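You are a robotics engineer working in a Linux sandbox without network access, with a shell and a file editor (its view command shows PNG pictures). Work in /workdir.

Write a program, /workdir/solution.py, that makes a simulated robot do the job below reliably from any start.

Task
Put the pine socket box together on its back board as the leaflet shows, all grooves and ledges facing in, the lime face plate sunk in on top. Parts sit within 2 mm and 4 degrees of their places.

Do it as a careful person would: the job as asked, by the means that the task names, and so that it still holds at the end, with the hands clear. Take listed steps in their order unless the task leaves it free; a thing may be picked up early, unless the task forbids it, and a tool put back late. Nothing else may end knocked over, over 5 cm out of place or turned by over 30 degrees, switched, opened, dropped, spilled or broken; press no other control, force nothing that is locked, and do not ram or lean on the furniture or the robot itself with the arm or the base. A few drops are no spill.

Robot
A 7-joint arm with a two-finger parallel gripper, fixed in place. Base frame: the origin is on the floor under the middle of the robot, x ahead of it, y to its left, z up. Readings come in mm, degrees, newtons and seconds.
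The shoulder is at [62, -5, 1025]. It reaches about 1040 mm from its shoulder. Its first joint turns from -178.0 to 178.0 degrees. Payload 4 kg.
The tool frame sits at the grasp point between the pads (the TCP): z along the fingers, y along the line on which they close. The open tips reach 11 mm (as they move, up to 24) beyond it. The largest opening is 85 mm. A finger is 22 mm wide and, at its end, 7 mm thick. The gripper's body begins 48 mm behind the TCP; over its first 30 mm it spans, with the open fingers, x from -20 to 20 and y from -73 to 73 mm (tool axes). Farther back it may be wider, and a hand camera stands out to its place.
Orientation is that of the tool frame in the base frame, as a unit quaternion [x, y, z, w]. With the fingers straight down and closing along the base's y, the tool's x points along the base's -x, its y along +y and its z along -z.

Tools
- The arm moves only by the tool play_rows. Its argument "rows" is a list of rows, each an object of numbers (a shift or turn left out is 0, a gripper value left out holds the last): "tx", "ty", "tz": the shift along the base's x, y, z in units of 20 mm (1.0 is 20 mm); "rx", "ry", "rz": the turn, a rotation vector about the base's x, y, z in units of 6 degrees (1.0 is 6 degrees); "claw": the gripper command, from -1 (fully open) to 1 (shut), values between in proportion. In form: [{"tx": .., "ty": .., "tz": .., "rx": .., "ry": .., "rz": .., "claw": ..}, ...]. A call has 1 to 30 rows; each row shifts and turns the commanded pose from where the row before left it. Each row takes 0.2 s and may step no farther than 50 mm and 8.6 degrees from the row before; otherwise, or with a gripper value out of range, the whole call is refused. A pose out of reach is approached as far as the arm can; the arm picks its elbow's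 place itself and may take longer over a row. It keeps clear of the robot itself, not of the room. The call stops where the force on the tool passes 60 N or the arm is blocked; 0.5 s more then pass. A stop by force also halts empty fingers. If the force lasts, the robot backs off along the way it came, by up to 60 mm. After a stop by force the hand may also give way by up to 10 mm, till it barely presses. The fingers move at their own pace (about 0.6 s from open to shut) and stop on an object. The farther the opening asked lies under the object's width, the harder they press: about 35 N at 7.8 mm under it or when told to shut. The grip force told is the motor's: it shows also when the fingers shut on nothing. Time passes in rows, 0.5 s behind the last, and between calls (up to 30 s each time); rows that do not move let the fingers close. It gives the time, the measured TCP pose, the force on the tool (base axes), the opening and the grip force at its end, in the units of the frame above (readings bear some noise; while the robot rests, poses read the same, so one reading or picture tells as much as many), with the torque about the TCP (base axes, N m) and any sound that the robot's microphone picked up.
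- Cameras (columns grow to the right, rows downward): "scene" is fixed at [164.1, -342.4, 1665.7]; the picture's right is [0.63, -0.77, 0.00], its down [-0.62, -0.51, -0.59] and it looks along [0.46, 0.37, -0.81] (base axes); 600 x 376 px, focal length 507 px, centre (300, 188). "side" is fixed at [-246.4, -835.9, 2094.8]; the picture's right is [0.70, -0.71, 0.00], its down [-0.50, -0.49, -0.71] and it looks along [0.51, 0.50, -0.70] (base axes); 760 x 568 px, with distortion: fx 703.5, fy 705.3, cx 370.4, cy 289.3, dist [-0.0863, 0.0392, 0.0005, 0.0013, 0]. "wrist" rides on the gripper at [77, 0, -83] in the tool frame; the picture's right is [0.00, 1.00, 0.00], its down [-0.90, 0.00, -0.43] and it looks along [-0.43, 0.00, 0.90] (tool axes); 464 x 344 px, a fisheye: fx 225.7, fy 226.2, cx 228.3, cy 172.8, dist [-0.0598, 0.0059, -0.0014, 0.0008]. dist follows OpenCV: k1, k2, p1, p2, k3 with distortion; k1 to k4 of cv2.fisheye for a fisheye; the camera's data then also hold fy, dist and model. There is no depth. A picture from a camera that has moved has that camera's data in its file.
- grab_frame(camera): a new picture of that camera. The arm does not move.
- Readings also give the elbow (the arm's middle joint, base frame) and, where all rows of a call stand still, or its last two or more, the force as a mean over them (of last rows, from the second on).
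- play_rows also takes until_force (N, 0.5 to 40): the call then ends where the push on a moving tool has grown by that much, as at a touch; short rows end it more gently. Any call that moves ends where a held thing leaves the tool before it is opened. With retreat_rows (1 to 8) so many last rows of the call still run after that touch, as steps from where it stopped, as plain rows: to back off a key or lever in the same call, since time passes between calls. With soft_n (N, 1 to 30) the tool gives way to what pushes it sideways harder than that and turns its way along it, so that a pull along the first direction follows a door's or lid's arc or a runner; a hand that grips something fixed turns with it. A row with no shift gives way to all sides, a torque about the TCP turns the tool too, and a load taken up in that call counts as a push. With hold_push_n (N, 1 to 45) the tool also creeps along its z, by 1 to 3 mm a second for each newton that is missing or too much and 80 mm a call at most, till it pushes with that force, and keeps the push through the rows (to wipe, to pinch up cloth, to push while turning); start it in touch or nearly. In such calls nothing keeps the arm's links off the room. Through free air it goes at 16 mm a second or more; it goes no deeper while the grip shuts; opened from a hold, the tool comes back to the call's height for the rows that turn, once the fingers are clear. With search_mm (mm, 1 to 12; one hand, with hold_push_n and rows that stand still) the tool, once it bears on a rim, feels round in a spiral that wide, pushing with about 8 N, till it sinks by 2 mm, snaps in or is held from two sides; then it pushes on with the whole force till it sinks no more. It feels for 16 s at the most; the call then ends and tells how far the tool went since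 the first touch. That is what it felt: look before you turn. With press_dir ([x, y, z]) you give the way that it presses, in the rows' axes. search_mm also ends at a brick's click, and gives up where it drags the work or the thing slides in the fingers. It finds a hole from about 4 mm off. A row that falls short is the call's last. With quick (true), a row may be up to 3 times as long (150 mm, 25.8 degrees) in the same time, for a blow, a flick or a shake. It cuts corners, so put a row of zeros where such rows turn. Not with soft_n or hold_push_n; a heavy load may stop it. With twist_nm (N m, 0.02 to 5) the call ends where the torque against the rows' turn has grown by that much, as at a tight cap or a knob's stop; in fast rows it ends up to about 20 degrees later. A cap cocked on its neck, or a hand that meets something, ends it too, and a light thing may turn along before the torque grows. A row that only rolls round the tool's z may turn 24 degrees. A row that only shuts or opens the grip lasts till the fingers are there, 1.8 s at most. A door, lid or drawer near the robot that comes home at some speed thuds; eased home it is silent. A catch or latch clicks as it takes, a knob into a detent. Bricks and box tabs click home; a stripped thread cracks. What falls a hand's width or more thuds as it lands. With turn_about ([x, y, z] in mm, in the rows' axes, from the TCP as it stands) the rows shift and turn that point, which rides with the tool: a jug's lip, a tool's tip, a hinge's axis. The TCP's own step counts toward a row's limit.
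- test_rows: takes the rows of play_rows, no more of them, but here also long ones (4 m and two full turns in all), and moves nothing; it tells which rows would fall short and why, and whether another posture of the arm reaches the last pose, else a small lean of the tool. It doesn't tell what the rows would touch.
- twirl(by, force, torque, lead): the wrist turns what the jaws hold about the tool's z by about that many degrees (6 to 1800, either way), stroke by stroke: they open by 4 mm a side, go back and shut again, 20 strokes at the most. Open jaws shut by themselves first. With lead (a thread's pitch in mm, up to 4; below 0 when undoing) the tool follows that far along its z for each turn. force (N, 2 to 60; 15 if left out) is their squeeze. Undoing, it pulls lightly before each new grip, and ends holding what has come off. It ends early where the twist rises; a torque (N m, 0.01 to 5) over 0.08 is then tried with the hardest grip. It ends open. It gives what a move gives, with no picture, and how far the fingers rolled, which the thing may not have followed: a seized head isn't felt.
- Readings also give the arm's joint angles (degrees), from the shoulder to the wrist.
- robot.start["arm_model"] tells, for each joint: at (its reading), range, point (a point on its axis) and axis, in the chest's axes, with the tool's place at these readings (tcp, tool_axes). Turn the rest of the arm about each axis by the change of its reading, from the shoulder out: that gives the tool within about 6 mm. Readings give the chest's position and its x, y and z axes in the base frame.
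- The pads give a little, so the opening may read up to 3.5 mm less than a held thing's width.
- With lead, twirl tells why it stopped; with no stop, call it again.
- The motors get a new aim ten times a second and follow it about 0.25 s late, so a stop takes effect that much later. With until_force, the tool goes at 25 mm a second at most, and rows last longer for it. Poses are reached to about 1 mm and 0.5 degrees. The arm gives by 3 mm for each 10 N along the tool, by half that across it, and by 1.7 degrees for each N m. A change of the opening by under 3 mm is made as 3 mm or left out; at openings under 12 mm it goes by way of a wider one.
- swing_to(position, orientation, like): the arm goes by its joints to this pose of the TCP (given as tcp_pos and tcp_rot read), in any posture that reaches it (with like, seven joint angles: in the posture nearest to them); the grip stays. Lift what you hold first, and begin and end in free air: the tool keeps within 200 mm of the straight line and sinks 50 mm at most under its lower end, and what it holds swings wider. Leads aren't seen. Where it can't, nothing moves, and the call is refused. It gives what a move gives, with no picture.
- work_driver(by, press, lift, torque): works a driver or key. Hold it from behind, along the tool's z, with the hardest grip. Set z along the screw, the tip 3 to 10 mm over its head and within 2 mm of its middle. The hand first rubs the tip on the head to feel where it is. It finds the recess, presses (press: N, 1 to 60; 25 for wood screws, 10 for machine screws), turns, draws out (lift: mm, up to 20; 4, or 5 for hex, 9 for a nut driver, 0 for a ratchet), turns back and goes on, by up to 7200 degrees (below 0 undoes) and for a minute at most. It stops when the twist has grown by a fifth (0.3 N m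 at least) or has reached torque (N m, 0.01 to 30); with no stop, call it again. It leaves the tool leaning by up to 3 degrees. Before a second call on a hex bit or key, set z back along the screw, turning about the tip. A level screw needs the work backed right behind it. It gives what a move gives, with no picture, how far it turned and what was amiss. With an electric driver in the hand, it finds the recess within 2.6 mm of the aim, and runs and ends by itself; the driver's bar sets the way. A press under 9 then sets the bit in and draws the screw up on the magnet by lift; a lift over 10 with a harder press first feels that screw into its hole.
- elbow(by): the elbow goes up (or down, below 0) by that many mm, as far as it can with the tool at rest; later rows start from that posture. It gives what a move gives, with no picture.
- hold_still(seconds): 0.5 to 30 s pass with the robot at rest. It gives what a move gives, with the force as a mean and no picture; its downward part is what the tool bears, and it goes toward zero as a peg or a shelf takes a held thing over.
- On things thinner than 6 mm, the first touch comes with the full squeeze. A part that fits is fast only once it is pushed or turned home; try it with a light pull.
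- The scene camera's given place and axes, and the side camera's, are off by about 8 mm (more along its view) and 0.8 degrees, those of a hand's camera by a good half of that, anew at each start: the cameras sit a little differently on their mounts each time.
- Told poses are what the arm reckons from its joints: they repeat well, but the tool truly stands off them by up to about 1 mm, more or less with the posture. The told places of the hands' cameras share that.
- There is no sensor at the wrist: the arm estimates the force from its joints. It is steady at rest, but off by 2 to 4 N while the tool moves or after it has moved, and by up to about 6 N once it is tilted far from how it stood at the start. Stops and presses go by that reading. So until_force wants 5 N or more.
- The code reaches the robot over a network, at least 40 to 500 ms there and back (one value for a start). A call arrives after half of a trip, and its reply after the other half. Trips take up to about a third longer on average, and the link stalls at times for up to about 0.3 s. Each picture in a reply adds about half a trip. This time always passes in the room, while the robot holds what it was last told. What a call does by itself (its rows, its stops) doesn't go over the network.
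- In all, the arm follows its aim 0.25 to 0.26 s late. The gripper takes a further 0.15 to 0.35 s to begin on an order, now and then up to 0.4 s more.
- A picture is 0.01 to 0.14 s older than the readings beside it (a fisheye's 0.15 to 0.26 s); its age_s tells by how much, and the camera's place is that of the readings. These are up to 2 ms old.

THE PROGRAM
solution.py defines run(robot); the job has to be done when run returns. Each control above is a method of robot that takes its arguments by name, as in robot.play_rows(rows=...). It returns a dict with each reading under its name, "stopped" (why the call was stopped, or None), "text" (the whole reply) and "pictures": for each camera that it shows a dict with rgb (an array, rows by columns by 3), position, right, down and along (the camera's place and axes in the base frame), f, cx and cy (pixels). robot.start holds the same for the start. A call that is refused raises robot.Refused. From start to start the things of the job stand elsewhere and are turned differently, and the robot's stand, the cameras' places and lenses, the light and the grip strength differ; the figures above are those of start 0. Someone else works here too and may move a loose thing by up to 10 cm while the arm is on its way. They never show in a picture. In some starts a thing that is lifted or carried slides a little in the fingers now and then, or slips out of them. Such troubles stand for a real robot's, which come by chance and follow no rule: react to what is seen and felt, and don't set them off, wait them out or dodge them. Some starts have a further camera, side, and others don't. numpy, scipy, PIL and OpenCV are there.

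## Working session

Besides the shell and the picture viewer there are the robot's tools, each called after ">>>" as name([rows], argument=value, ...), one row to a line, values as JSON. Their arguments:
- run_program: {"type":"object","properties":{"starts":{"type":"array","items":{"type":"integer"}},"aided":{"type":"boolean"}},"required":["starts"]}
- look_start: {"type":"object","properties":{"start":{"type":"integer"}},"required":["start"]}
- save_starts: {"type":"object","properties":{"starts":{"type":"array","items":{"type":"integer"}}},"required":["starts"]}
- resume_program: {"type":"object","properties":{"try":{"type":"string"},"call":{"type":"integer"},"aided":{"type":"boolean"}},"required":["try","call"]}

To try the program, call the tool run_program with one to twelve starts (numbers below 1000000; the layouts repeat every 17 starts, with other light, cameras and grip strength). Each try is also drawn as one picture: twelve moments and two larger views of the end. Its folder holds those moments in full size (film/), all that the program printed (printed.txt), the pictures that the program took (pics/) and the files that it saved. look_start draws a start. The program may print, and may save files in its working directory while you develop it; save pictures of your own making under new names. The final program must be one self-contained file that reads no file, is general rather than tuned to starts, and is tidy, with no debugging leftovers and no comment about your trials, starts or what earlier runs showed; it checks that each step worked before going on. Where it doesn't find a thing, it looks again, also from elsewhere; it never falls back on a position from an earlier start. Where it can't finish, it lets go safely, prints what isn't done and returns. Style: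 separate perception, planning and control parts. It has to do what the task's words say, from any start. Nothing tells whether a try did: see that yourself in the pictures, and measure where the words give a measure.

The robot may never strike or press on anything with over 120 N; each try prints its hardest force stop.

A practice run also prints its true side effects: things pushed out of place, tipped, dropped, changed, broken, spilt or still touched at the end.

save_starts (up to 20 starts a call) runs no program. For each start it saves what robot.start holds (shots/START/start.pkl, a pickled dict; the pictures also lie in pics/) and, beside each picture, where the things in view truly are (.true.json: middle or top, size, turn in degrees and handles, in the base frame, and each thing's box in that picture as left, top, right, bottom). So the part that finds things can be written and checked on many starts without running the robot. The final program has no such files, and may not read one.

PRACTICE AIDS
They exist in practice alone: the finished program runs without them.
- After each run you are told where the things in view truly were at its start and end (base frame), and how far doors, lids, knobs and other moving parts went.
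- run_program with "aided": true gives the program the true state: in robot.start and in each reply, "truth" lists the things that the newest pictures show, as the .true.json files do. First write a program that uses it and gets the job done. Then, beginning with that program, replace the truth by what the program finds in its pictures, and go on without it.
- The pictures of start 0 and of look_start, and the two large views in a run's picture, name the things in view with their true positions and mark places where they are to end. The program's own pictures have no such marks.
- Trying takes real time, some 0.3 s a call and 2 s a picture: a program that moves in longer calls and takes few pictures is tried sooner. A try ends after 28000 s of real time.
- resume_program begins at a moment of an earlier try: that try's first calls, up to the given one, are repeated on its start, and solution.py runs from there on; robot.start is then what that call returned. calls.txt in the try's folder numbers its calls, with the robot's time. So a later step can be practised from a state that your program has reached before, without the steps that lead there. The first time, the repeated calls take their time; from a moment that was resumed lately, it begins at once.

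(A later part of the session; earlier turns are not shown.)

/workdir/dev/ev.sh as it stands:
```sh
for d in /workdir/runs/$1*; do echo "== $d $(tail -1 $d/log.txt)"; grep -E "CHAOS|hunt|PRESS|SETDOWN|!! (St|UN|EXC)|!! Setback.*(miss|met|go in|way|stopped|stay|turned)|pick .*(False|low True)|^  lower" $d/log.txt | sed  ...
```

```bash
cd /workdir; cat src/f_job.py
```

```text
# ======================================================================
# Control: looking round
# ======================================================================

LIKELY = 0.5
SURVEY_HEIGHT = 1060.0
SURVEY_ARCS = ((520, 15, (44, 22, 0, -22, -44)), (580, 10, (-60, -35, -10, 10, 35, 60)))
CALIBRATION_LOOKS = (((40, -20, 170), 90), ((-20, -50, 190), 135), ((-60, 0, 150), 180),
                     ((20, 50, 155), 180), ((40, 20, 155), 270), ((-30, 40, 190), 240))
SWEEPS = ((-40, 0), (-130, 70), (0, -70))
KIT = {BLOCKS: 1, PLATES: 1, SIDES: 2, ENDS: 2}


class Scout:
    """Takes the hand and its camera about, and keeps the scene up to date."""

    def __init__(self, robot):
        self.scene = Scene()
        self.planner = Planner(robot.start, self.scene)
        self.arm = Arm(robot, self.planner)
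        self.held, self.grip = None, None

    # ---- going and looking

    def check_grip(self):
        if self.held and self.arm.gap < self.grip.width - 4:
            raise Setback(f"the {self.held.kind.name} has left the fingers")

    def go(self, goal, gap=None):
        """Go to a pose in free air, round whatever is in the way."""
        path = self.planner.route(self.arm.aim, goal, max(self.arm.gap, gap or 0), self.held)
        if path is None:
            raise Setback("there is no free way for the hand")
        stop = self.arm.travel(path, gap)
        self.check_grip()
        if stop and (stop != "out of reach" or norm(untwist(inv(goal) @ self.arm.pose)) > 15):
            raise Setback(f"the arm was stopped: {stop}")

    def look(self, points, offset, yaw=None):
        """A list of one view of the points from about that offset; empty if there is no room for the hand."""
        yaw = yaw_of(self.arm.aim) if yaw is None else yaw
        T = self.planner.viewpoint(np.reshape(points, (-1, 3)), np.array(offset), yaw, self.arm.gap)
        if T is None:
            return []
        self.go(T)
        return [self.arm.view()]

    def sweep(self, aside):
        """Views of the whole table, from points shifted that far from its middle line."""
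        table, T = self.scene.table
        stations = apply(T, [(0, y, 0) for y in np.linspace(-1, 1, 5) * (table.high[1] - 110)])
        if norm(stations[0] - self.arm.aim[:3, 3]) > norm(stations[-1] - self.arm.aim[:3, 3]):
            stations = stations[::-1]
        return [view for point in stations for view in self.look(point, (*aside, 290), 180)]

    # ---- the first survey

    def survey(self):
        """Find the table, the leaflet, the board and the parts, and calibrate the hand camera on the board."""
        scene, arm = self.scene, self.arm
        arm.get_ready(SURVEY_HEIGHT)
        views = []
        for radius, pitch, bearings in SURVEY_ARCS:
            for bearing in bearings:
                station = pose(*self.planner.base, 0, bearing) @ tool_down(radius, 0, SURVEY_HEIGHT, 180)
                arm.travel(self.planner.path(arm.aim, station @ pose(pitch=pitch), 40))
                views.append(arm.view())
            arm.hand_eye.solve()
            scene.table = find_table(views, table_height(views))
            board = scene.table and find_board(Overview(views, *scene.region), scene.level)
            if board is not None:
                break
        else:
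            raise Stuck("the back board was not found")
        scene.board = Thing(None, board)
        scene.leaflet = find_leaflet(Overview(views, *scene.region), scene.level)
        views += self.calibrate_on_board()
        scene.table = find_table(views, scene.board.pose[2, 3] - BOARD_HEIGHT)
        scene.leaflet = find_leaflet(Overview(views, *scene.region), scene.level) or scene.leaflet
        self.take_stock(views)

    def calibrate_on_board(self):
        board, views = self.scene.board, []
        for lift in (0, 25):
            for offset, yaw in CALIBRATION_LOOKS:
                views += self.look(board.pose[:3, 3], offset + lift * UP, yaw)
            fit = calibrate(self.arm.hand_eye, board.pose, views, False)
            board.put(fit.pose)
            if fit.support > 0.75:
                board.put(calibrate(self.arm.hand_eye, at_height(fit.pose, self.feel_board()), views, True).pose)
                return views
        raise Stuck("the back board could not be measured")

    def feel_board(self):
        """The height of the board's face, felt with the shut fingers."""
        arm, (x, y, z) = self.arm, self.scene.board.pose[:3, 3]
        touch = tool_down(x, y, z + tip_reach(0), 180)
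        self.go(shifted(touch, z=60), gap=0)
        arm.move(shifted(touch, z=8), step=6, until_force=10)
        if arm.move(shifted(touch, z=-9), step=1, until_force=6) and abs(arm.pose[2, 3] - touch[2, 3]) < 4:
            z = arm.pose[2, 3] - tip_reach(0)
        arm.rise(50)
        arm.grip(85)
        return z

    def take_stock(self, views):
        """Find every part that is not yet known, looking from further places while some are missing."""
        def missing(kind):
            return KIT[kind] - sum(thing.kind is kind for thing in self.scene.things)

        for aside in SWEEPS:
            views = views + self.sweep(aside)
            for kind in filter(missing, KIT):
                for score, T in self.find(kind, kind.faces[0], views, self.scene.region, missing(kind)):
                    if score > LIKELY:
                        self.scene.enter(Thing(kind, T))
            if not any(map(missing, KIT)):
                return
            views = []

    # ---- finding things again

    def find(self, kind, face, views, region, count=1, but=()):
        """(likeness, pose) of up to count things of a kind that lie that way up on the table within the region."""
        rest, turns = self.scene.resting(kind, face), HALF_TURNS[1:2] * kind.handed
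        return find_things(kind, rest, views, region, self.scene.bodies(but), count, turns)[:count]

    def spot(self, thing, views, radius):
        """Look for a loose thing in the views, round where it was and the same way up. Returns whether it is there."""
        kind, middle, face = thing.kind, thing.pose[:2, 3], face_of(thing.pose)
        score, T = best_fit(kind, thing.pose, views, self.scene.bodies(but=[thing]), span=3.0)
        if face is not None and kind is not DOWELS and thing.pose[2, 3] < self.scene.resting(kind, face)[2, 3] + 2:
            radius += kind.shape.high.max()
            for rival, at in self.find(kind, face, views, (middle - radius, middle + radius), but=[thing]):
                if rival > score + 0.03:
                    score, T = rival, at if kind.handed else nearest_alike(at, thing.pose)
        if score > LIKELY:
            thing.put(T)
        return score > LIKELY

    def leads(self, thing):
        """Points on the table where a lost thing may be: where it was, then where sweeps of the table suggest it."""
        kind = thing.kind
        yield thing.pose[:2, 3]
        for aside in SWEEPS[:2]:
            views = self.sweep(aside)
            matches = [match for face in FACES[:3] for match in self.find(kind, face, views, self.scene.region, 2)]
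            for _, T in sorted(matches, key=lambda match: -match[0])[:2]:
                yield T[:2, 3]

    def seek(self, thing):
        """Find a thing that is not where it was, however it lies, by views from all round."""
        kind, scene = thing.kind, self.scene
        thing.lost, thing.inspected = True, False
        self.arm.grip(85)
        for point in self.leads(thing):
            views = []
            for first, needed in ((45, 0.65), (0, 0.55)):
                middle = np.r_[point, scene.level]
                for bearing in range(first, 360, 90):
                    views += self.look(middle + 15 * UP, apply(pose(yaw=bearing), (90, 0, 125 + kind.shape.size[0] / 3)))
                merit, T = find_fallen(kind, views, scene.bodies([thing]) + [scene.table], middle, 140,
                                       scene.sockets(thing))
                if merit > needed and (len(views) > 4 or norm(T[:2, 3] - point) < 50):
                    thing.lost = False
                    return thing.put(T)
                point = T[:2, 3] if merit > 0.35 else point
        raise Stuck(f"the {kind.name} was not found again")

    def inspect(self, thing):
        """Look at a part from both of its sides, to tell which way its grooves and ledge face."""
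        kind = thing.kind
        for _ in range(3 * (kind.handed and not thing.inspected)):
            ends = apply(thing.pose, kind.shape.corners)
            across = unit(np.cross(UP, thing.pose[:3, np.argmin(abs(thing.pose[2, :2]) - [0.5, 0])]))
            views = [view for side in (1, -1) for view in self.look(ends, 80 * side * across + 165 * UP)]
            if self.spot(thing, views, 30):
                thing.inspected = True
                return thing.put(best_fit(kind, thing.pose, views, self.scene.bodies([thing]), HALF_TURNS[1:], 2.0)[1])
            self.seek(thing)

    def track_box(self, views, but=()):
        """Follow the board, which has some play in its jig, by all that shows of the box."""
        board, others = self.scene.board, [(t.kind.shape, t.pose) for t in but]
        fit = fit_pose(self.scene.box(but), board.pose, views, (1, 1, 0.3, 0.05, 0.05, 1), others)
        if fit.support > LIKELY:
            board.put(at_height(fit.pose, board.pose[2, 3]))

    def in_seat(self, thing, views):
        """Whether the views show a mounted part in its seat and the right way round, and its pose in them."""
        kind, others = thing.kind, self.scene.bodies(but=[thing])
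        matches = []
        for turn, span, lead in ((pose(), None, 0.0), (pose(), (4, 4, 6, 0, 0, 0), 0.1),
                                 (pose(yaw=180), None, 0.05))[:2 + kind.handed]:
            fit = fit_pose(kind.shape, thing.pose @ turn, views, (1.5,) * 6, others, span)
            matches.append((likeness(kind, fit, views, others) - lead, fit.pose))
        score, T = max(matches, key=lambda match: match[0])
        off = untwist(inv(thing.pose) @ T)
        return bool(score > 0.4 and norm(off[:3]) < 2 and norm(off[3:]) < 4), T

    def check(self, thing, views=()):
        """Check a mounted part. If further views don't show it in its seat either, it counts as loose again."""
        views, points = list(views), apply(thing.pose, thing.kind.shape.corners)
        inward = self.scene.board.pose[:3, 3] - thing.pose[:3, 3]
        for offsets in (((-50, 0, 160),), ((-70, 60, 130), (40, -50, 150))):
            if views and thing.kind is DOWELS and self.in_seat(thing, views)[0]:
                return
            views += [view for offset in offsets for view in self.look(points, 0.8 * inward + offset, 180)]
            self.track_box(views, but=[thing])
            seated, T = self.in_seat(thing, views)
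            if seated:
                return
        thing.put(T)
        thing.lost = True


# ======================================================================
# Control: handling the parts
# ======================================================================

PROBES = [(0, 0), (0, 0)] + [(radius * np.cos(2.4 * k), radius * np.sin(2.4 * k))
                             for k, radius in enumerate(np.linspace(0.8, 2.0, 14))]


class Job(Scout):
    """Mounts the parts one by one, checks each and recovers from setbacks."""

    # ---- taking and letting go

    def measure_hold(self, view):
        """Find how the held part sits between the pads: about where it was, or lower if it has slid.

        One view can't tell how far away a dowel is, so it is taken to have moved either sideways or down.
        """
        thing = self.held
        self.check_grip()
        shape, T, others = thing.kind.shape, view.tool @ thing.local, self.scene.bodies(but=[thing])
        closing, upward = np.round(abs(thing.local[1, :3])), abs(T[2, :3])
        sigma = np.r_[np.where(closing, 0.5, 1.5), np.where(closing, 2, 0.7)]
        span = np.r_[(2 + 6 * upward) * (1 - closing), 9 * closing]
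        near_sigma = far_sigma = sigma
        if thing.kind is DOWELS and not self.grip.low:
            near_sigma, far_sigma = sigma * [1, 1, 0.02, 0.1, 0.1, 0.1], sigma * [0.02, 1, 2, 0.1, 0.1, 0.1]
            span = np.r_[0, 0, 8, 0, 0, 0]
        near = fit_pose(shape, T, [view], near_sigma, others)
        far = fit_pose(shape, shifted(T, z=-6), [view], far_sigma, others, span)
        doubt = 0.1 * max(0, norm((near.pose - T)[:2, 3]) - 0.8)
        fit = far if far.support > near.support + 0.08 - doubt else near
        if fit.support > 0.4:
            thing.put(inv(view.tool) @ fit.pose, self.arm)

    def felt_at(self, z):
        """Correct the held part's height by a touch. It shifts along the line of sight, which pictures can't judge."""
        thing, sight = self.held, (self.held.local[:3, 3] - HAND_CAMERA) * [1, 0, 1]
        shift = sight * (z - thing.pose[2, 3]) / min(self.arm.pose[2, :3] @ sight, -0.6 * norm(sight))
        thing.put(inv(self.arm.pose) @ at_height(self.arm.pose @ shifted(thing.local, *shift), z), self.arm)

    def approach(self, thing, goal):
        """Bring the open fingers just over a part, following it if it has been moved. Returns the transfer."""
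        landmark = thing.carrier or thing
        distances = [Planner.HOVER, 28]
        for _ in range(10):
            plan = self.planner.toward(thing, goal, self.arm.aim)
            if plan is None:
                raise Stuck(f"the {thing.kind.name} can't be taken from where it is")
            if not distances:
                return plan
            before = landmark.pose
            self.go(plan.before(distances.pop(0)), plan.grip.opening)
            if not self.spot(landmark, [self.arm.view()], 30):
                self.seek(landmark)
            if norm(untwist(inv(before) @ landmark.pose)[:5 if landmark.kind is DOWELS else 6]) > 8:
                distances = [Planner.HOVER, 28]
                thing.inspected = False
                self.inspect(thing)
        raise Setback(f"the {thing.kind.name} does not stay where it is seen")

    def pick(self, plan):
        arm, thing, name = self.arm, plan.thing, plan.thing.kind.name
        self.go(plan.before(28), plan.grip.opening)
        if arm.move(plan.before(4), step=5, until_force=8):
            raise Setback(f"the fingers met something on their way to the {name}")
        if plan.grip.low:
            arm.home_in(plan.before(2.5))
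            arm.move(plan.before(-3), step=0.7, until_force=5)
            arm.ease()
        else:
            arm.home_in(plan.pick)
        arm.grip(0)
        if abs(arm.gap - plan.grip.width) > 3:
            arm.grip(plan.grip.opening)
            thing.lost = True
            raise Setback(f"the fingers missed the {name}")
        hold = inv(plan.grip.tool)
        hold[[0, 2], 3] = (inv(arm.pose) @ thing.pose)[[0, 2], 3]
        self.held, self.grip = thing, plan.grip
        thing.put(hold, arm)
        for step in (3, 7):
            arm.rise(14, step)
            self.check_grip()
        self.measure_hold(arm.view())

    def release(self):
        """Take the load off the fingers, open them and rise."""
        arm, thing = self.arm, self.held
        arm.ease()
        thing.put(thing.pose)
        self.held = None
        arm.grip(arm.gap + LET_GO)
        arm.rise(30)

    def tool_for(self, goal, height=0.0):
        """The tool's pose that has the held part that high over the goal."""
        return shifted(goal @ inv(self.held.local), z=height)

    def height_over(self, goal):
        return self.held.pose[2, 3] - goal[2, 3]

    def lower(self, goal, force=6):
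        """Lower the held part till it bears on something. Returns how high over the goal it is then."""
        drop = self.height_over(goal) + 7
        self.arm.move(shifted(self.arm.aim, z=-drop), step=max(1.5, drop / 28), until_force=force)
        self.check_grip()
        return self.height_over(goal)

    def set_down(self, goal):
        for height in (25, 8):
            self.go(self.tool_for(goal, height))
            self.measure_hold(self.arm.view())
        self.arm.move(self.tool_for(goal, 6))
        thing = self.held
        self.lower(goal)
        self.felt_at(goal[2, 3])
        self.release()
        thing.put(thing.kind.shape.resting(levelled(thing.pose), self.scene.level))
        thing.inspected = False

    # ---- putting a part in

    def enter_straight(self, goal):
        """Lower the held part. Returns whether it has gone in; then it must not be lifted, for it may bind."""
        arm, entry = self.arm, self.held.kind.entry
        if self.height_over(goal) > entry - 4:
            arm.home_in(self.tool_for(goal, entry + 3))
            arm.move(shifted(arm.aim, z=-8), step=0.8, until_force=5)
        if self.height_over(goal) > entry - 4:
            arm.move(shifted(arm.aim, z=-5), step=0.8, until_force=7)
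        self.check_grip()
        if self.height_over(goal) > entry - 4.5:
            self.felt_at(goal[2, 3] + entry)
            return False
        for force in (6, 10, 16):
            if self.lower(goal, force) < 2.5:
                break
        return True

    def enter_tilted(self, goal):
        """Work the plate into its recess. Returns whether it has sunk in."""
        arm = self.arm
        stages = [self.tool_for(goal @ T) for T in corner_first(PLATE)]
        arm.move(shifted(stages[0], z=3), step=3)
        arm.home_in(stages[0])
        arm.play([between(a, b, t) for a, b in zip(stages, stages[1:]) for t in (1 / 3, 2 / 3, 1, 1)], until_force=10)
        self.check_grip()
        return self.lower(goal) < 1.6 and tilt_of(self.held.pose) < 1.5

    def line_up(self, seat, height):
        """Hold the part that high over the box, and measure both."""
        self.go(self.tool_for(self.scene.board.pose @ seat, self.held.kind.entry + height))
        view = self.arm.view()
        self.measure_hold(view)
        self.track_box([view], but=[self.held])

    def insert(self, seat):
        """Bring the held part into its seat, given in the board's frame; where it meets a rim, try a little aside."""
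        kind = self.held.kind
        enter = self.enter_tilted if kind is PLATES else self.enter_straight
        self.line_up(seat, 25)
        for x, y in PROBES:
            self.line_up(seat, 9)
            goal = self.scene.board.pose @ seat @ pose(x, y)
            if enter(goal):
                return
            self.arm.rise(kind.entry + 9 - self.height_over(goal), step=2)
        raise Setback(f"the {kind.name} does not go in")

    def press_home(self, thing, seat):
        """Push a part that has entered a seat all the way in, with the shut fingers."""
        arm, kind = self.arm, thing.kind
        height = (thing.pose - self.scene.board.pose @ kind.seats[seat])[2, 3]
        plan = self.planner.pressing(thing) if height > 0.8 else None
        if plan is not None:
            self.go(shifted(plan, z=40), gap=0)
            arm.move(shifted(plan, z=4), step=4, until_force=8)
            arm.move(shifted(plan, z=-height - 8), step=1.5, until_force=18)
            arm.rise(45)
            arm.grip(85)
        thing.presses += 1
        thing.put(kind.seats[seat], self.scene.board, seat)
        self.check(thing)

    # ---- the steps of the job

    def mount(self, kind):
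        """Take one part of a kind to its seat, with new grips on the way if need be, and check it there."""
        scene = self.scene
        if not scene.loose(kind):
            self.take_stock([])
        if not scene.loose(kind):
            raise Stuck(f"a {kind.name} is missing")
        for thing in scene.loose(kind):
            if thing.lost:
                self.seek(thing)
                if scene.seat_entered(thing) is not None and thing.presses < 2:
                    return self.press_home(thing, scene.seat_entered(thing))
            self.inspect(thing)
        thing, seat = self.planner.next_mount(kind, self.arm.aim)
        for _ in range(6):
            plan = self.approach(thing, scene.board.pose @ kind.seats[seat])
            local = inv(scene.board.pose) @ plan.goal
            self.pick(plan)
            if plan.final:
                self.insert(local)
                self.release()
                thing.put(kind.seats[seat], scene.board, seat)
                self.go(self.planner.pulled_in(shifted(self.arm.aim, z=35)))
                return self.check(thing, [self.arm.view()])
            self.set_down(plan.goal)
            self.inspect(thing)
        raise Setback(f"the {kind.name} could not be turned for its seat")

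    def free_hand(self):
        """After a setback: put down what is still held, and rise clear."""
        arm, thing = self.arm, self.held
        if thing and arm.gap > self.grip.width - 4:
            arm.rise(35, step=4)
            goal = self.planner.parking(thing)
            if goal is not None:
                self.set_down(goal)
            else:
                self.lower(thing.kind.shape.resting(thing.pose, self.scene.level))
                self.release()
        elif thing:
            thing.put(thing.pose)
            thing.lost, self.held = True, None
        arm.rise(max(self.scene.level + 130 - arm.pose[2, 3], 5), step=6)

    def assemble(self):
        self.survey()
        scene, shaken = self.scene, False
        for _ in range(30):
            try:
                if shaken:
                    self.free_hand()
                    shaken = False
                kind = next(filter(scene.empty_seats, STEPS), None)
                if kind is None:
                    return self.go(self.planner.pulled_in(shifted(self.arm.aim, z=60)))
                self.mount(kind)
            except Setback as trouble:
                print(f"Trying again: {trouble}.")
                shaken = True
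        raise Stuck("there were too many setbacks")

    def give_up(self):
        if self.scene.board is not None:
            for _ in range(3):
                with suppress(Setback):
                    return self.free_hand()
        self.arm.grip(85)


def run(robot):
    job = Job(robot)
    try:
        job.assemble()
    except (Stuck, Setback, robot.Refused) as trouble:
        job.give_up()
        left = [f"{len(job.scene.empty_seats(kind))} x {kind.name}" for kind in STEPS if job.scene.empty_seats(kind)]
        print(f"Not finished: {trouble}. Not mounted: {', '.join(left) or 'nothing'}.")
```

```bash
cd /workdir; sh dev/ev.sh 022 34
```

```text
== /workdir/runs/022_start55 END calls 413 views 71 t=904 real 682 cpu 187 elb 17 q3 136
 pick #70 cost 0.1 w6/24 low False final True at [ 564.7 -5.22 782.88 -179.48 -0. -0.01]
T
 pick #103 cost 0.1 w6/24 low False final True at [564.17 34.95 782.88 120.27 -0.01 -0.01]
T
 pick #137 cost 0.1 w6/24 low False final True at [ 564.17 74.39 782.88 -119.57 0.01 0. ]
T
 pick #172 cost 0.1 w6/24 low False final True at [563.39 114.47 782.89 60.63 -0.01 0. ]
FT
 pick #239 cost 1.0 w14/38 low False final True at [ 668.1 -172.84 783.77 165.03 -0.01 0. ]
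T
 pick #277 cost 1.6 w14/38 low False final True at [ 732.07 -242.11 783.64 -178.39 8. 0.01]
!! CHAOS long side in insert gap 0.0
 hunt long side v55x4 0.83 [ 717.18 -242.13 759.6 1.07 0. 0. ] | true-mine [-0.18 0.13 0.4 ] yaw -0.1 tilt 0
 pick #318 cost 1.6 w14/38 low False final True at [ 730.22 -241.87 783.64 -178.96 7.99 0. ]
T
!! Setback #368 v71 t=843 the arm was stopped: out of reach
!! Setback #370 v71 t=846 the arm was stopped: out of reach
!! Setback #372 v71 t=849 the arm was stopped: out of reach
!! Setback #374 v71 t=852 the arm was stopped: out of reach
!! Setback #376 v71 t=855 the arm was stopped: out of reach
!! Setback #378 v71 t=857 the arm was stopped: out of reach
!! Setback #380 v71 t=860 the arm was stopped: out of reach
!! Setback #382 v71 t=863 the arm was stopped: out of reach
!! Setback #384 v71 t=866 the arm was stopped: out of reach
!! Setback #386 v71 t=868 the arm was stopped: out of reach
!! Setback #388 v71 t=871 the arm was stopped: out of reach
!! Setback #390 v71 t=874 the arm was stopped: out of reach
!! Setback #392 v71 t=876 the arm was stopped: out of reach
!! Setback #394 v71 t=879 the arm was stopped: out of reach
!! Setback #396 v71 t=882 the arm was stopped: out of reach
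!! Setback #398 v71 t=884 the arm was stopped: out of reach
!! Setback #400 v71 t=887 the arm was stopped: out of reach
!! Setback #402 v71 t=890 the arm was stopped: out of reach
!! Setback #404 v71 t=892 the arm was stopped: out of reach
== /workdir/runs/022_start57 END calls 339 views 69 t=699 real 640 cpu 200 elb 14 q3 43
 pick #70 cost 0.1 w6/24 low False final True at [ 592.34 -160.37 781.78 -160.58 -0. -0. ]
T
 pick #105 cost 0.1 w6/24 low False final True at [ 579.77 -122.34 781.78 109.44 -0. 0. ]
 hunt dowel v25x4 0.66 [ 651.18 -161.44 753.49 67.61 0. 0. ] | true-mine [-0.18 0.44 1.51] yaw -22.6 tilt 0
 pick #139 cost 0.5 w6/24 low False final True at [ 650.2 -161.79 777.78 -172.44 0. 0. ]
T
 pick #172 cost 0.4 w6/24 low False final True at [ 566.77 -85.4 781.78 -100.59 -0. -0. ]
T
 pick #208 cost 1.7 w6/24 low False final True at [551.84 -48.96 781.61 49.61 -8. -0. ]
T
 pick #261 cost 1.0 w14/38 low False final True at [ 611.56 -387.36 782.68 14.62 0.02 -0.02]
!! CHAOS long side in insert gap 0.0
 hunt long side v54x4 0.78 [ 648.59 -376.65 768.9 -144.22 10. -98.66] | true-mine [-0.59 0.65 0.1 ] yaw -131.0 tilt 99
 pick #301 cost 2.1 w14/38 low False final True at [ 650.88 -298.3 782.68 169.13 -0.01 0.01]
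!! CHAOS long side in insert gap 0.0
 hunt long side v63x4 0.84 [ 685.38 -263.82 752.24 1.29 0.24 -70.32] | true-mine [-0.38 0.82 0.76] yaw -1.0 tilt 70
!! Stuck #338 v69 t=691 the long side can't be taken from where it is
== /workdir/runs/022_start58 END calls 463 views 106 t=1116 real 1010 cpu 485 elb 33 q3 70
 pick #70 cost 0.1 w6/24 low False final True at [ 560.74 -129.39 783.08 149.98 -0. 0. ]
T
 pick #104 cost 0.1 w6/24 low False final True at [540.73 -95.03 783.09 120.15 -0. 0. ]
T
 pick #140 cost 0.1 w6/24 low False final True at [520.93 -60.69 783.09 -89.91 -0. 0. ]
T
 pick #178 cost 0.1 w6/24 low False final True at [500.55 -25.74 783.08 60.22 -0. -0. ]
T
 pick #237 cost 1.0 w14/38 low False final True at [ 594.68 -378.36 783.98 176.59 -0.01 0.01]
!! CHAOS long side in insert gap 10.1
!! Setback #250 v47 t=466 the arm was stopped: the held thing left the tool
 SETDOWN [ 536. -350. 759.8 32.84 0. 0. ]
 hunt long side v47x4 0.75 [ 528.56 -351.38 759.8 33.75 -0. -0. ] | true-mine [0.44 0.38 0.2 ] yaw 0.3 tilt 0
 pick #283 cost 1.0 w14/38 low False final True at [ 516.02 -359.38 783.98 33.69 0.01 -0.01]
 hunt long side v56x4 0.00 [704.12 -75.06 787.63 -90.22 -0.54 1.75] | true-mine [ -19.12 -182.94 -40.63] yaw 72.2 tilt 90
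 hunt long side v56x8 0.00 [705.34 -74.55 786.79 -90.61 -0.09 1.64] | true-mine [ -20.34 -183.45 -39.79] yaw 72.6 tilt 90
 hunt long side v69x4 0.00 [702.85 -75.78 770.83 -90.5 0.52 -2.66] | true-mine [ -17.85 -182.22 -23.83] yaw 72.5 tilt 90
 hunt long side v69x8 0.00 [702.39 -75.71 770.32 -90.05 0.04 -2.84] | true-mine [ -17.39 -182.29 -23.32] yaw 72.0 tilt 90
 hunt long side v77x4 0.00 [704.28 -74.64 780.33 -89.92 0.07 3.85] | true-mine [ -19.28 -183.36 -33.33] yaw 71.9 tilt 90
 hunt long side v77x8 0.00 [703.52 -73.92 794.42 -90.92 -0.28 -1.87] | true-mine [ -18.52 -184.08 -47.42] yaw 72.9 tilt 90
 hunt long side v90x4 0.00 [702.42 -75.7 769.89 -89.38 0.05 -1.36] | true-mine [ -17.42 -182.3 -22.89] yaw 71.4 tilt 90
 hunt long side v90x8 0.00 [702.78 -75.76 774.04 -89.87 -0.15 0.27] | true-mine [ -17.78 -182.24 -27.04] yaw 71.9 tilt 90
 hunt long side v98x4 0.00 [703.32 -75.37 787.09 -90.34 0. 1.61] | true-mine [ -18.32 -182.63 -40.09] yaw 72.3 tilt 90
 hunt long side v98x8 0.00 [703.21 -74.33 776.21 -89.71 -2.65 -0.06] | true-mine [ -18.21 -183.67 -29.21] yaw 71.7 tilt 90
!! Stuck #462 v106 t=1084 the long side was not found again
== /workdir/runs/022_start59 END calls 271 views 53 t=509 real 496 cpu 155 elb 17 q3 56
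 pick #70 cost 0.1 w6/24 low False final True at [ 505.66 -152.75 782.79 -176.07 0. -0. ]
T
 pick #105 cost 0.1 w6/24 low False final True at [ 503.12 -112.27 782.79 123.82 -0. -0. ]
T
 pick #141 cost 0.1 w6/24 low False final True at [ 500.59 -73.75 782.79 -115.99 0. 0. ]
T
 pick #177 cost 0.1 w6/24 low False final True at [497.75 -33.22 782.79 64.13 -0. -0. ]
T
 pick #232 cost 1.0 w14/38 low False final True at [ 660.93 -297.03 783.69 -174.3 0. 0.01]
!! CHAOS long side in insert gap 0.0
 hunt long side v47x4 0.88 [ 641.3 -270.87 754.43 34.42 -0. 112.01] | true-mine [-0.3 -0.13 -0.43] yaw 179.6 tilt 113
!! Stuck #270 v53 t=499 the long side can't be taken from where it is
== /workdir/runs/022_start60 END calls 717 views 146 t=1384 real 992 cpu 362 elb 27 q3 51
 pick #65 cost 0.1 w6/24 low False final True at [ 610.31 -33.05 782.79 -165.45 0. 0. ]
T
 pick #98 cost 0.1 w6/24 low False final True at [600.16 5.6 782.79 134.1 0. -0.01]
T
 pick #134 cost 0.3 w6/24 low False final True at [ 590.02 44.42 782.79 -106. 0. 0.01]
T
 pick #169 cost 1.5 w6/24 low False final True at [580.81 83.63 782.79 74.04 -0.01 -0.01]
T
 pick #221 cost 1.6 w14/38 low False final True at [ 715.7 -259.17 783.54 176.38 7.97 0. ]
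!! CHAOS long side in insert gap 0.0
 hunt long side v47x4 0.87 [ 702.08 -261.5 759.5 171.56 -0. -0. ] | true-mine [-0.08 0.5 0.5 ] yaw 0.4 tilt 0
 pick #265 cost 1.6 w14/38 low False final True at [ 715.32 -263.11 783.54 171.56 7.99 -0. ]
T
 pick #302 cost 2.3 w14/38 low False final True at [ 694.27 -359. 783.54 153.49 7.99 0.01]
!! CHAOS long side in insert gap 0.0
 hunt long side v63x4 0.89 [ 701.58 -274.79 759.5 -39.15 -0. -0. ] | true-mine [-0.58 0.79 0.5 ] yaw 0.2 tilt 0
 pick #344 cost 2.3 w14/38 low False final True at [ 711.63 -282.91 783.54 140.9 8. -0. ]
T
 pick #394 cost 1.2 w12/36 low False final True at [598.85 154.49 783.72 176.03 -0. 0. ]
!! CHAOS end piece in insert gap 0.0
 hunt end piece v85x4 0.90 [721.11 17.52 774.59 -0.85 0.22 0.14] | true-mine [-0.11 0.48 0.41] yaw -0.1 tilt 0
 PRESS [ 0.07 0.5 0.28 -0.39 0.21 0.25]
 pick #447 cost 1.2 w12/36 low False final True at [670.25 95.35 783.72 -58.42 -0. 0.01]
!! CHAOS end piece in insert gap 0.0
 hunt end piece v93x4 0.83 [ 724.19 -158.8 760.77 -92.62 0. -90. ] | true-mine [-0.19 0.8 0.23] yaw -111.8 tilt 90
 pick #490 cost 19.2 w61/75 low False final False at [ 723.51 -158.49 775.59 177.5 0. -0. ]
 SETDOWN [ 548.25 -249.75 745.5 135. -0. 90. ]
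 pick #567 cost 9.7 w61/75 low False final False at [ 559.24 -237.85 762.8 45.93 45. 0. ]
 SETDOWN [ 548.25 -229.75 759.5 -135. 0. 0. ]
 pick #608 cost 1.2 w12/36 low False final True at [ 548.22 -230.62 783.72 -135.19 0. -0. ]
T
 pick #646 cost 1.8 w22/36 low False final True at [609.79 273.18 772.41 159.25 -0.01 0. ]
!! CHAOS face plate in insert gap 0.0
 hunt face plate v135x4 0.79 [656.36 163.86 741.5 76.51 0. -0. ] | true-mine [-0.36 0.14 0.5 ] yaw -179.5 tilt 0
== /workdir/runs/022_start61 END calls 317 views 61 t=677 real 635 cpu 191 elb 15 q3 160
 pick #73 cost 0.1 w6/24 low False final True at [ 558.32 7.99 782.79 -144.44 -0. 0. ]
T
 pick #108 cost 0.1 w6/24 low False final True at [574.96 45.22 782.78 95.36 -0. -0. ]
FT
 pick #152 cost 1.4 w6/24 low False final True at [ 591.52 81.06 782.79 -114.57 -0. 0. ]
T
 pick #188 cost 0.1 w6/24 low False final True at [607.72 117.76 782.79 65.56 -0. -0. ]
T
 pick #243 cost 1.7 w14/38 low False final True at [ 643.48 -164.69 783.68 129.91 -0. 0.01]
T
 pick #282 cost 13.5 w14/38 low False final True at [863.72 40.47 782.98 93.19 0. -18.01]
!! CHAOS long side in insert gap 0.0
 hunt long side v55x4 0.81 [856.17 54.29 746.5 -70.08 -0. -90. ] | true-mine [-0.17 0.71 0.5 ] yaw 4.5 tilt 90
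!! Stuck #316 v61 t=657 the long side can't be taken from where it is
```

```bash
cd /workdir; ls runs/022_start55 | head -20; grep -n -E "MOUNT|!!|RECOVER|SEEK|FOUND" runs/022_start55/log.txt | head -40; tail -70 runs/022_start55/q.txt | cut -c1-150 | awk 'NR%3==0'
```

```text
calls.txt
film
film.png
hunts.pkl
log.txt
pics
printed.txt
q.txt
solution.py
v000_survey.jpg
v001_survey.jpg
v002_survey.jpg
v003_survey.jpg
v004_survey.jpg
v005_survey.jpg
v006_survey.jpg
v007_survey.jpg
v008_survey.jpg
v009_survey.jpg
v010_survey.jpg
9:MOUNT dowel #63 t=161 q=[ 55.  54.  14.  48.   4.  66. -49.]
29:MOUNT dowel #97 t=253 q=[ 20.  48.  21.  73. -17.  62. -56.]
49:MOUNT dowel #131 t=311 q=[ -9.  47. -11.  73.   9.  61.  57.]
69:MOUNT dowel #166 t=375 q=[  13.   57.   13.   52.  -11.   73. -122.]
95:MOUNT long side #212 t=459 q=[ -7.  56.  -9.  53.   8.  71. 119.]
120:MOUNT long side #271 t=609 q=[ 4. 36.  1. 99.  2. 26. -5.]
129:!! CHAOS long side in insert gap 0.0
130:!! Setback #290 v55 t=646 the long side has left the fingers
131:  RECOVER #290 held long side gap 0.0 [-268.67  -46.91   71.41  -88.49    0.42    0.2 ]
132:MOUNT long side #291 t=654 q=[-23.  60.  -4.  41.   1.  71.  22.]
133:  SEEK long side #291 v55
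135:  FOUND [ 717.18 -242.13  759.6     1.07    0.      0.  ] | true-mine [-0.18  0.13  0.4 ] yaw -0.1 tilt 0
158:MOUNT end piece #352 t=803 q=[ 15.  43.  21.  87. -17.  54.  11.]
162:!! Setback #368 v71 t=843 the arm was stopped: out of reach
163:  RECOVER #368 held None gap 24.0 None
164:MOUNT end piece #369 t=845 q=[ -61.  102. -136.  124. -105. -116.  175.]
166:!! Setback #370 v71 t=846 the arm was stopped: out of reach
167:  RECOVER #370 held None gap 24.0 None
168:MOUNT end piece #371 t=848 q=[ -59.  101. -136.  122. -104. -117.  175.]
170:!! Setback #372 v71 t=849 the arm was stopped: out of reach
171:  RECOVER #372 held None gap 24.0 None
172:MOUNT end piece #373 t=850 q=[ -58.  100. -135.  120. -104. -117.  175.]
174:!! Setback #374 v71 t=852 the arm was stopped: out of reach
175:  RECOVER #374 held None gap 24.0 None
176:MOUNT end piece #375 t=853 q=[ -57.   98. -134.  118. -103. -118.  175.]
178:!! Setback #376 v71 t=855 the arm was stopped: out of reach
179:  RECOVER #376 held None gap 24.0 None
180:MOUNT end piece #377 t=856 q=[ -57.   97. -134.  117. -103. -118.  175.]
182:!! Setback #378 v71 t=857 the arm was stopped: out of reach
183:  RECOVER #378 held None gap 24.0 None
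184:MOUNT end piece #379 t=858 q=[ -56.   96. -133.  116. -103. -118.  175.]
186:!! Setback #380 v71 t=860 the arm was stopped: out of reach
187:  RECOVER #380 held None gap 24.0 None
188:MOUNT end piece #381 t=861 q=[ -56.   95. -133.  115. -104. -118.  175.]
190:!! Setback #382 v71 t=863 the arm was stopped: out of reach
191:  RECOVER #382 held None gap 24.0 None
192:MOUNT end piece #383 t=864 q=[ -55.   94. -132.  114. -104. -118.  175.]
194:!! Setback #384 v71 t=866 the arm was stopped: out of reach
195:  RECOVER #384 held None gap 24.0 None
196:MOUNT end piece #385 t=867 q=[ -55.   93. -132.  113. -104. -118.  175.]
331 play_rows insert [-15.  50. -28.  74.  15.  59.  79.] [ 370.  -89. 1296.] [638.  39. 843.]
338 play_rows insert [-2. 48. -5. 76. -4. 55. 92.] [ 371.  -19. 1308.] [637.  38. 826.]
342 play_rows insert [-2. 50. -5. 77. -3. 52. 92.] [ 381.  -18. 1297.] [638.  39. 801.]
345 play_rows release [-2. 47. -5. 76. -3. 55. 91.] [ 368.  -19. 1310.] [638.  39. 831.]
350 play_rows check [ 15.  43.  21.  87. -17.  54.  11.] [ 338.   70. 1333.] [587.  28. 835.]
357 elbow inspect [ 66.  38.   2. 128. -80. -34.  20.] [ 172.  236. 1355.] [403. 306. 811.]
362 play_rows inspect [ -36.   51.  -53.   85. -145.  -84.  157.] [ 321. -196. 1291.] [472. -68. 873.]
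367 elbow inspect [ -64.   50.  -81.  117. -124.  -62.  175.] [ 189. -290. 1301.] [423. -80. 873.]
370 play_rows inspect [ -59.  102. -135.  122. -103. -117.  176.] [ 259. -361.  941.] [403. -86. 870.]
373 play_rows free_hand [ -58.  100. -135.  120. -104. -117.  175.] [ 266. -361.  957.] [410. -86. 880.]
376 play_rows inspect [ -57.   98. -133.  117. -103. -118.  175.] [ 276. -358.  971.] [421. -88. 885.]
379 play_rows free_hand [ -56.   96. -133.  116. -103. -118.  175.] [ 279. -357.  985.] [425. -89. 896.]
382 play_rows inspect [ -55.   94. -132.  114. -103. -118.  175.] [ 286. -354.  996.] [432. -90. 900.]
385 play_rows free_hand [ -55.   93. -132.  113. -104. -118.  175.] [ 288. -353. 1009.] [434. -91. 911.]
388 play_rows inspect [ -55.   91. -131.  111. -104. -117.  176.] [ 289. -353. 1019.] [440. -91. 916.]
391 play_rows free_hand [ -55.   90. -131.  110. -105. -118.  176.] [ 291. -352. 1031.] [441. -92. 926.]
394 play_rows inspect [ -54.   89. -131.  109. -105. -118.  176.] [ 294. -350. 1039.] [446. -92. 931.]
397 play_rows free_hand [ -54.   87. -131.  108. -106. -118.  175.] [ 295. -348. 1051.] [447. -92. 941.]
400 play_rows inspect [ -53.   86. -130.  107. -106. -118.  175.] [ 298. -346. 1058.] [450. -92. 945.]
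403 play_rows free_hand [ -53.   85. -131.  105. -107. -118.  175.] [ 298. -345. 1067.] [452. -92. 956.]
406 play_rows inspect [ -53.   83. -130.  105. -107. -117.  175.] [ 298. -344. 1078.] [454. -92. 960.]
409 play_rows free_hand [ -53.   82. -130.  103. -108. -118.  175.] [ 299. -341. 1089.] [456. -92. 970.]
412 play_rows inspect [ -52.   81. -129.  102. -108. -118.  175.] [ 300. -339. 1095.] [458. -92. 974.]
```

```bash
cd /workdir; awk '$1>=349 && $1<=372' runs/022_start55/q.txt | cut -c1-150; sed -n 350,372p runs/022_start55/calls.txt | cut -c1-260; sed -n 156,163p runs/022_start55/log.txt | cut -c1-400
```

```text
349 play_rows check [ 8. 40.  9. 83. -9. 55. 46.] [ 331.   31. 1345.] [611.  33. 866.]
350 play_rows check [ 15.  43.  21.  87. -17.  54.  11.] [ 338.   70. 1333.] [587.  28. 835.]
353 play_rows inspect [ 39.  49.  16.  68. -21.  84. -20.] [ 312.  195. 1300.] [468. 303. 873.]
356 play_rows inspect [100.  49.  51. 129.  -2.  -4. -64.] [  15.  316. 1299.] [403. 306. 811.]
357 elbow inspect [ 66.  38.   2. 128. -80. -34.  20.] [ 172.  236. 1355.] [403. 306. 811.]
360 play_rows inspect [  -2.   20.  -39.  122. -139.  -35.  113.] [ 203.  -11. 1421.] [429. 162. 898.]
361 elbow inspect [   8.   18.  -26.  122. -147.  -32.  120.] [ 187.   13. 1426.] [429. 162. 898.]
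362 play_rows inspect [ -36.   51.  -53.   85. -145.  -84.  157.] [ 321. -196. 1291.] [472. -68. 873.]
363 elbow inspect [ -22.   42.  -25.   86. -163.  -76.  173.] [ 319. -110. 1338.] [472. -68. 873.]
366 play_rows inspect [ -64.   50.  -81.  117. -124.  -62.  175.] [ 189. -290. 1301.] [423. -80. 873.]
367 elbow inspect [ -64.   50.  -81.  117. -124.  -62.  175.] [ 189. -290. 1301.] [423. -80. 873.]
368 play_rows inspect [ -60.  105. -136.  124. -103. -118.  175.] [ 250. -361.  919.] [393. -83. 856.]
369 play_rows free_hand [ -61.  102. -136.  124. -105. -116.  175.] [ 248. -367.  938.] [392. -83. 870.]
370 play_rows inspect [ -59.  102. -135.  122. -103. -117.  176.] [ 259. -361.  941.] [403. -86. 870.]
371 play_rows free_hand [ -59.  101. -136.  122. -104. -117.  175.] [ 260. -362.  946.] [403. -86. 875.]
372 play_rows inspect [ -58.  101. -134.  120. -103. -117.  176.] [ 266. -360.  952.] [410. -86. 876.]
350 800.6 s play_rows
351 802.6 s hold_still
352 803.0 s grab_frame
353 807.5 s play_rows
354 809.5 s hold_still
355 810.0 s grab_frame
356 814.1 s play_rows
357 819.0 s elbow
358 821.0 s hold_still
359 821.5 s grab_frame
360 826.8 s play_rows
361 828.5 s elbow
362 831.5 s play_rows
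363 833.7 s elbow
364 835.7 s hold_still
365 836.2 s grab_frame
366 839.4 s play_rows
367 840.6 s elbow
368 843.3 s play_rows
369 844.9 s play_rows
370 846.5 s play_rows
371 847.6 s play_rows
372 849.1 s play_rows
  box [0.14 0.1  0.   0.04] 0.90/684
  seated True v67 [-0.33 -0.72 -0.57  0.12  0.44  0.15] 0.80/582 0.80/581 0.58/539 | true-mine [ 0.29 -1.    0.43] yaw -0.2 tilt 0
MOUNT end piece #352 t=803 q=[ 15.  43.  21.  87. -17.  54.  11.]
    find end piece z760 v69x2 0.89@[488.8 304.1 -91.2]
  spot end piece True moved [ 0.66  0.24  0.   -0.2 ] | true-mine [ 0.21 -0.13  0.4 ] yaw 0.2 tilt 0
    #368 t=843 8 {} p=[392.6 -83.  856.5] F=[ 0.7 -0.2  2.7] gap=24.0  ['out of reach, approached as far as the arm can: row 7 (row 7: joint 6, 7 at its end (1 is at the shoulder); short by 18.0 mm and 0.0 degrees)']
!! Setback #368 v71 t=843 the arm was stopped: out of reach
  RECOVER #368 held None gap 24.0 None
```

```bash
cd /workdir; for d in runs/0*; do [ -f $d/q.txt ] && python3 - $d <<'E'
import sys,re,numpy as np
d=sys.argv[1]; Q=[]
for l in open(d+'/q.txt'):
    m=re.match(r'(\d+) (\w+) (\w*) \[(.*?)\]',l)
    if m: Q.append((int(m[1]),m[2],m[3],np.array(m[4].replace('.',' ').split(),float)))
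Q=[q for q in Q if q[0]>12]
if Q:
  A=np.array([q[3] for q in Q]); print(d, 'min q6 %.0f'%A[:,5].min(), 'max|q5| %.0f'%abs(A[:,4]).max(), 'max|q3| %.0f'%abs(A[:,2]).max(), 'min q2 %.0f'%A[:,1].min(), 'max|q7| %.0f'%abs(A[:,6]).max(), 'n q6<15:', [(q[0],q[2]) for q in Q if q[3][5]<15][:4])
E
done
```

```text
runs/021_start46 min q6 25 max|q5| 58 max|q3| 33 min q2 18 max|q7| 133 n q6<15: []
runs/021_start47 min q6 22 max|q5| 147 max|q3| 42 min q2 18 max|q7| 138 n q6<15: []
runs/021_start55 min q6 17 max|q5| 51 max|q3| 35 min q2 18 max|q7| 109 n q6<15: []
runs/021_start56 min q6 24 max|q5| 65 max|q3| 40 min q2 18 max|q7| 137 n q6<15: []
runs/022_start55 min q6 -118 max|q5| 163 max|q3| 136 min q2 18 max|q7| 176 n q6<15: [(356, 'inspect'), (357, 'inspect'), (360, 'inspect'), (361, 'inspect')]
runs/022_start57 min q6 30 max|q5| 35 max|q3| 39 min q2 18 max|q7| 129 n q6<15: []
runs/022_start58 min q6 14 max|q5| 68 max|q3| 70 min q2 18 max|q7| 129 n q6<15: [(393, 'seek')]
runs/022_start59 min q6 21 max|q5| 36 max|q3| 35 min q2 18 max|q7| 137 n q6<15: []
runs/022_start60 min q6 -1 max|q5| 144 max|q3| 51 min q2 18 max|q7| 132 n q6<15: [(481, 'inspect'), (482, 'inspect')]
runs/022_start61 min q6 14 max|q5| 67 max|q3| 47 min q2 18 max|q7| 137 n q6<15: [(231, 'inspect')]
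```

```bash
cd /workdir; grep -h -i "left\|slip" runs/*/log.txt | grep "#.*p=" | cut -c1-250 | head -12; grep -n -A8 "pick #283" runs/022_start58/log.txt | cut -c1-220; cat dev/h1.py; cat dev/lib.py; cat dev/ed.py
```

```text
    #256 t=407 16 {} p=[ 685.6 -197.5  870.2] F=[-0.6  0.  -0.1] gap=0.0 stopped in row 7: the held thing left the tool; the commanded pose is now the measured one 
    #102 t=235 15 {} p=[687.3 -14.  820.1] F=[-0.6  1.   0.4] gap=0.0 stopped in row 15: the held thing left the tool; the commanded pose is now the measured one 
    #168 t=294 14 {} p=[664.2  79.9 844.7] F=[0.9 0.1 0. ] gap=0.0 stopped in row 1: the held thing left the tool; the commanded pose is now the measured one 
    #200 t=346 9 {} p=[754.1  84.5 821.7] F=[ 1.2 -0.2  1. ] gap=0.0 stopped in row 1: the held thing left the tool; the commanded pose is now the measured one 
    #113 t=278 2 {} p=[563.7  35.  811.1] F=[-0.1  0.6 -1. ] gap=0.0 stopped in row 2: the held thing left the tool; the commanded pose is now the measured one 
    #750 t=1438 5 {} p=[637.2 -33.9 802.2] F=[-0.1  0.4 -1. ] gap=0.0 stopped in row 5: the held thing left the tool; the commanded pose is now the measured one 
    #117 t=258 10 {} p=[ 666.4 -171.5  842. ] F=[ 0.6 -0.3 -1.2] gap=0.0 stopped in row 5: the held thing left the tool; the commanded pose is now the measured one 
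    #254 t=480 11 {} p=[ 548.3 -341.   808.8] F=[-1.5 -1.9  0.3] gap=0.0 stopped in row 1: the held thing left the tool; the commanded pose is now the measured one 
    #294 t=576 10 {} p=[ 553.9 -276.9  844.8] F=[-0.8 -0.7  0.4] gap=0.0 stopped in row 8: the held thing left the tool; the commanded pose is now the measured one 
119:  pick #283 cost 1.0 w14/38 low False final True at [ 516.02 -359.38  783.98   33.69    0.01   -0.01]
120-    #285 t=565 5 {'until_force': 8} p=[ 515.2 -358.8  787.5] F=[-0.6 -0.7  1.6] gap=37.5  
121-  home_in err [-0.17  0.19  0.03] [-0.12 -0.32 -0.38]
122-  hold v55 [ 0.12  0.21  0.38 -0.08  0.03 -0.1 ] 0.77/119 [ 0.87  0.07  3.13 -0.52 -1.56 -0.04] 0.79/122 | true-mine [-0.03  0.42 -0.15] yaw 0.4 tilt 0
123-    #294 t=576 10 {} p=[ 553.9 -276.9  844.8] F=[-0.8 -0.7  0.4] gap=0.0 stopped in row 8: the held thing left the tool; the commanded pose is now the measured one 
124-!! Setback #294 v56 t=576 the long side has left the fingers
125-  RECOVER #294 held long side gap 0.0 [-190.13  107.41   65.99  -38.92    0.13   -0.16]
126-MOUNT long side #295 t=578 q=[-20.  44.  18.  76. -14.  62. -90.]
127-  SEEK long side #295 v56
from lib import *
import time
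K={k.name:k for k in (BLOCKS,DOWELS,SIDES,ENDS,PLATES)}
def setup(run,ns):
    E=entries(run); V=[]
    for n in ns:
        e=E[n]; h=HandEye(); h.offset,h.mount,h.correction=e['he']; v=View(e['pic'],h,e['gap']); v.n=n; v.name=e['name']; v.truth=e['truth']; V.append(v)
    return E,V
if __name__=='__main__':
  for run,ns,idx,pt in (('017_start53',(33,34,35),None,(664,80)),('017_start53',(39,40,41),None,(754,84))):
    E,V=setup(run,ns); e=E[ns[-1]]; b=e['board']; level=b[2,3]-15
    th=[(K[t[0]].shape,t[1]) for t in e['things'] if not (t[0]=='dowel' and t[1][2,3]>775)]
    others=th+[(BOARD,b),(JIG,b),(Shape('table',[[-218,218,-474,474,-60,0]],None,None),pose(b[0,3]-4,b[1,3]+110,level))]+[(LEAFLET,T) for T in e['leaflet']]
    t0=time.time(); H=Hunt(DOWELS,V,others); t1=time.time(); P=H.proposals(np.r_[pt,level],130,5); t2=time.time()
    print(t1-t0,t2-t1)
    for T in P: print(P4(T),H.scores(T[None],0),H.scores(T[None],1))
    print([t['centre'] for t in e['truth'] if t['name']=='dowel'])
    m,T=find_fallen(DOWELS,V,others,np.r_[pt,level],130,[b@s for s in DOWELS.seats]); print(m,T is not None and P4(T))
    if ns[0]==33: ims=[np.dstack([(1-N.open.mean(2))*200,N.edges.max(2)*255,N.edges.max(2)*255]).astype(np.uint8).repeat(2,0).repeat(2,1) for N in H.novelties]+[v.image.astype(np.uint8)[:,:,::-1] for v in V]
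  mont('../tmp/a.png',ims,3)
import sys, pickle, glob
_src = ''.join(open(f).read() for f in sorted(glob.glob('/workdir/src/*.py')))
open('/workdir/tmp/sol_all.py', 'w').write(_src)
sys.path.insert(0, '/workdir/tmp')
from sol_all import *
import warnings; warnings.filterwarnings("ignore", message="Gimbal")
np.set_printoptions(precision=2, suppress=True, linewidth=200)
def P4(T): return np.r_[T[:3, 3], Rotation.from_matrix(T[:3, :3]).as_euler('ZYX', degrees=True)]
def entries(run):
    L = []
    with open(f'/workdir/runs/{run}/views.pkl', 'rb') as f:
        while True:
            try: L.append(pickle.load(f))
            except EOFError: return L
def load(run, last=True):
    L = entries(run); h = HandEye(); h.offset, h.mount, h.correction = L[-1]['he']; V = []
    for e in L:
        v = View(e['pic'], h, e['gap']); v.name = e['name']; v.n = e['n']; v.truth = e['truth']; v.read = e['tool']; V.append(v)
    return V
def overlay(v, items, S=2, col=None):
    im = cv2.resize(v.image.astype(np.uint8)[:, :, ::-1], None, fx=S, fy=S, interpolation=cv2.INTER_CUBIC)
    for k, (shape, T) in enumerate(items):
        p = EdgeProbes(v, shape, T, [o for j, o in enumerate(items) if j != k], 0)
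        for u in p.pixels: cv2.circle(im, tuple(((u + .5) * S - .5).round().astype(int)), 1, col or [(255, 255, 0), (255, 0, 255), (0, 255, 255), (255, 0, 0)][k % 4], -1)
    cv2.putText(im, f'{getattr(v,"n","")} {getattr(v,"name","")}', (5, 20), 0, .6, (0, 255, 255), 2)
    return im
def mont(out, ims, cols):
    ims = list(ims)
    while len(ims) % cols: ims.append(ims[0] * 0)
    cv2.imwrite(out, np.vstack([np.hstack(ims[i:i + cols]) for i in range(0, len(ims), cols)]))
def edit(path, *pairs):
    path='/workdir/'+path; s=open(path).read()
    for old,new in pairs:
        if isinstance(old,tuple):
            a=s.index(old[0]); b=s.index(old[1],a) if old[1] else len(s); s=s[:a]+new+s[b:]
        else:
            assert s.count(old)==1,(s.count(old),old); s=s.replace(old,new)
    open(path,'w').write(s)
```

```bash
cd /workdir/dev; python3 - <<'E'
import cv2, numpy as np
ims=[cv2.imread(f'../runs/{r}/{n}') for r,n in (('022_start58','v056_seek.jpg'),('022_start58','v058_seek.jpg'),('022_start57','v063_seek.jpg'),('022_start57','v065_seek.jpg'),('022_start59','v047_seek.jpg'),('022_start59','v049_seek.jpg'))]
cv2.imwrite('../tmp/a.png', np.vstack([np.hstack(ims[0::2]),np.hstack(ims[1::2])]))
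E
```

```text
(no output)
```

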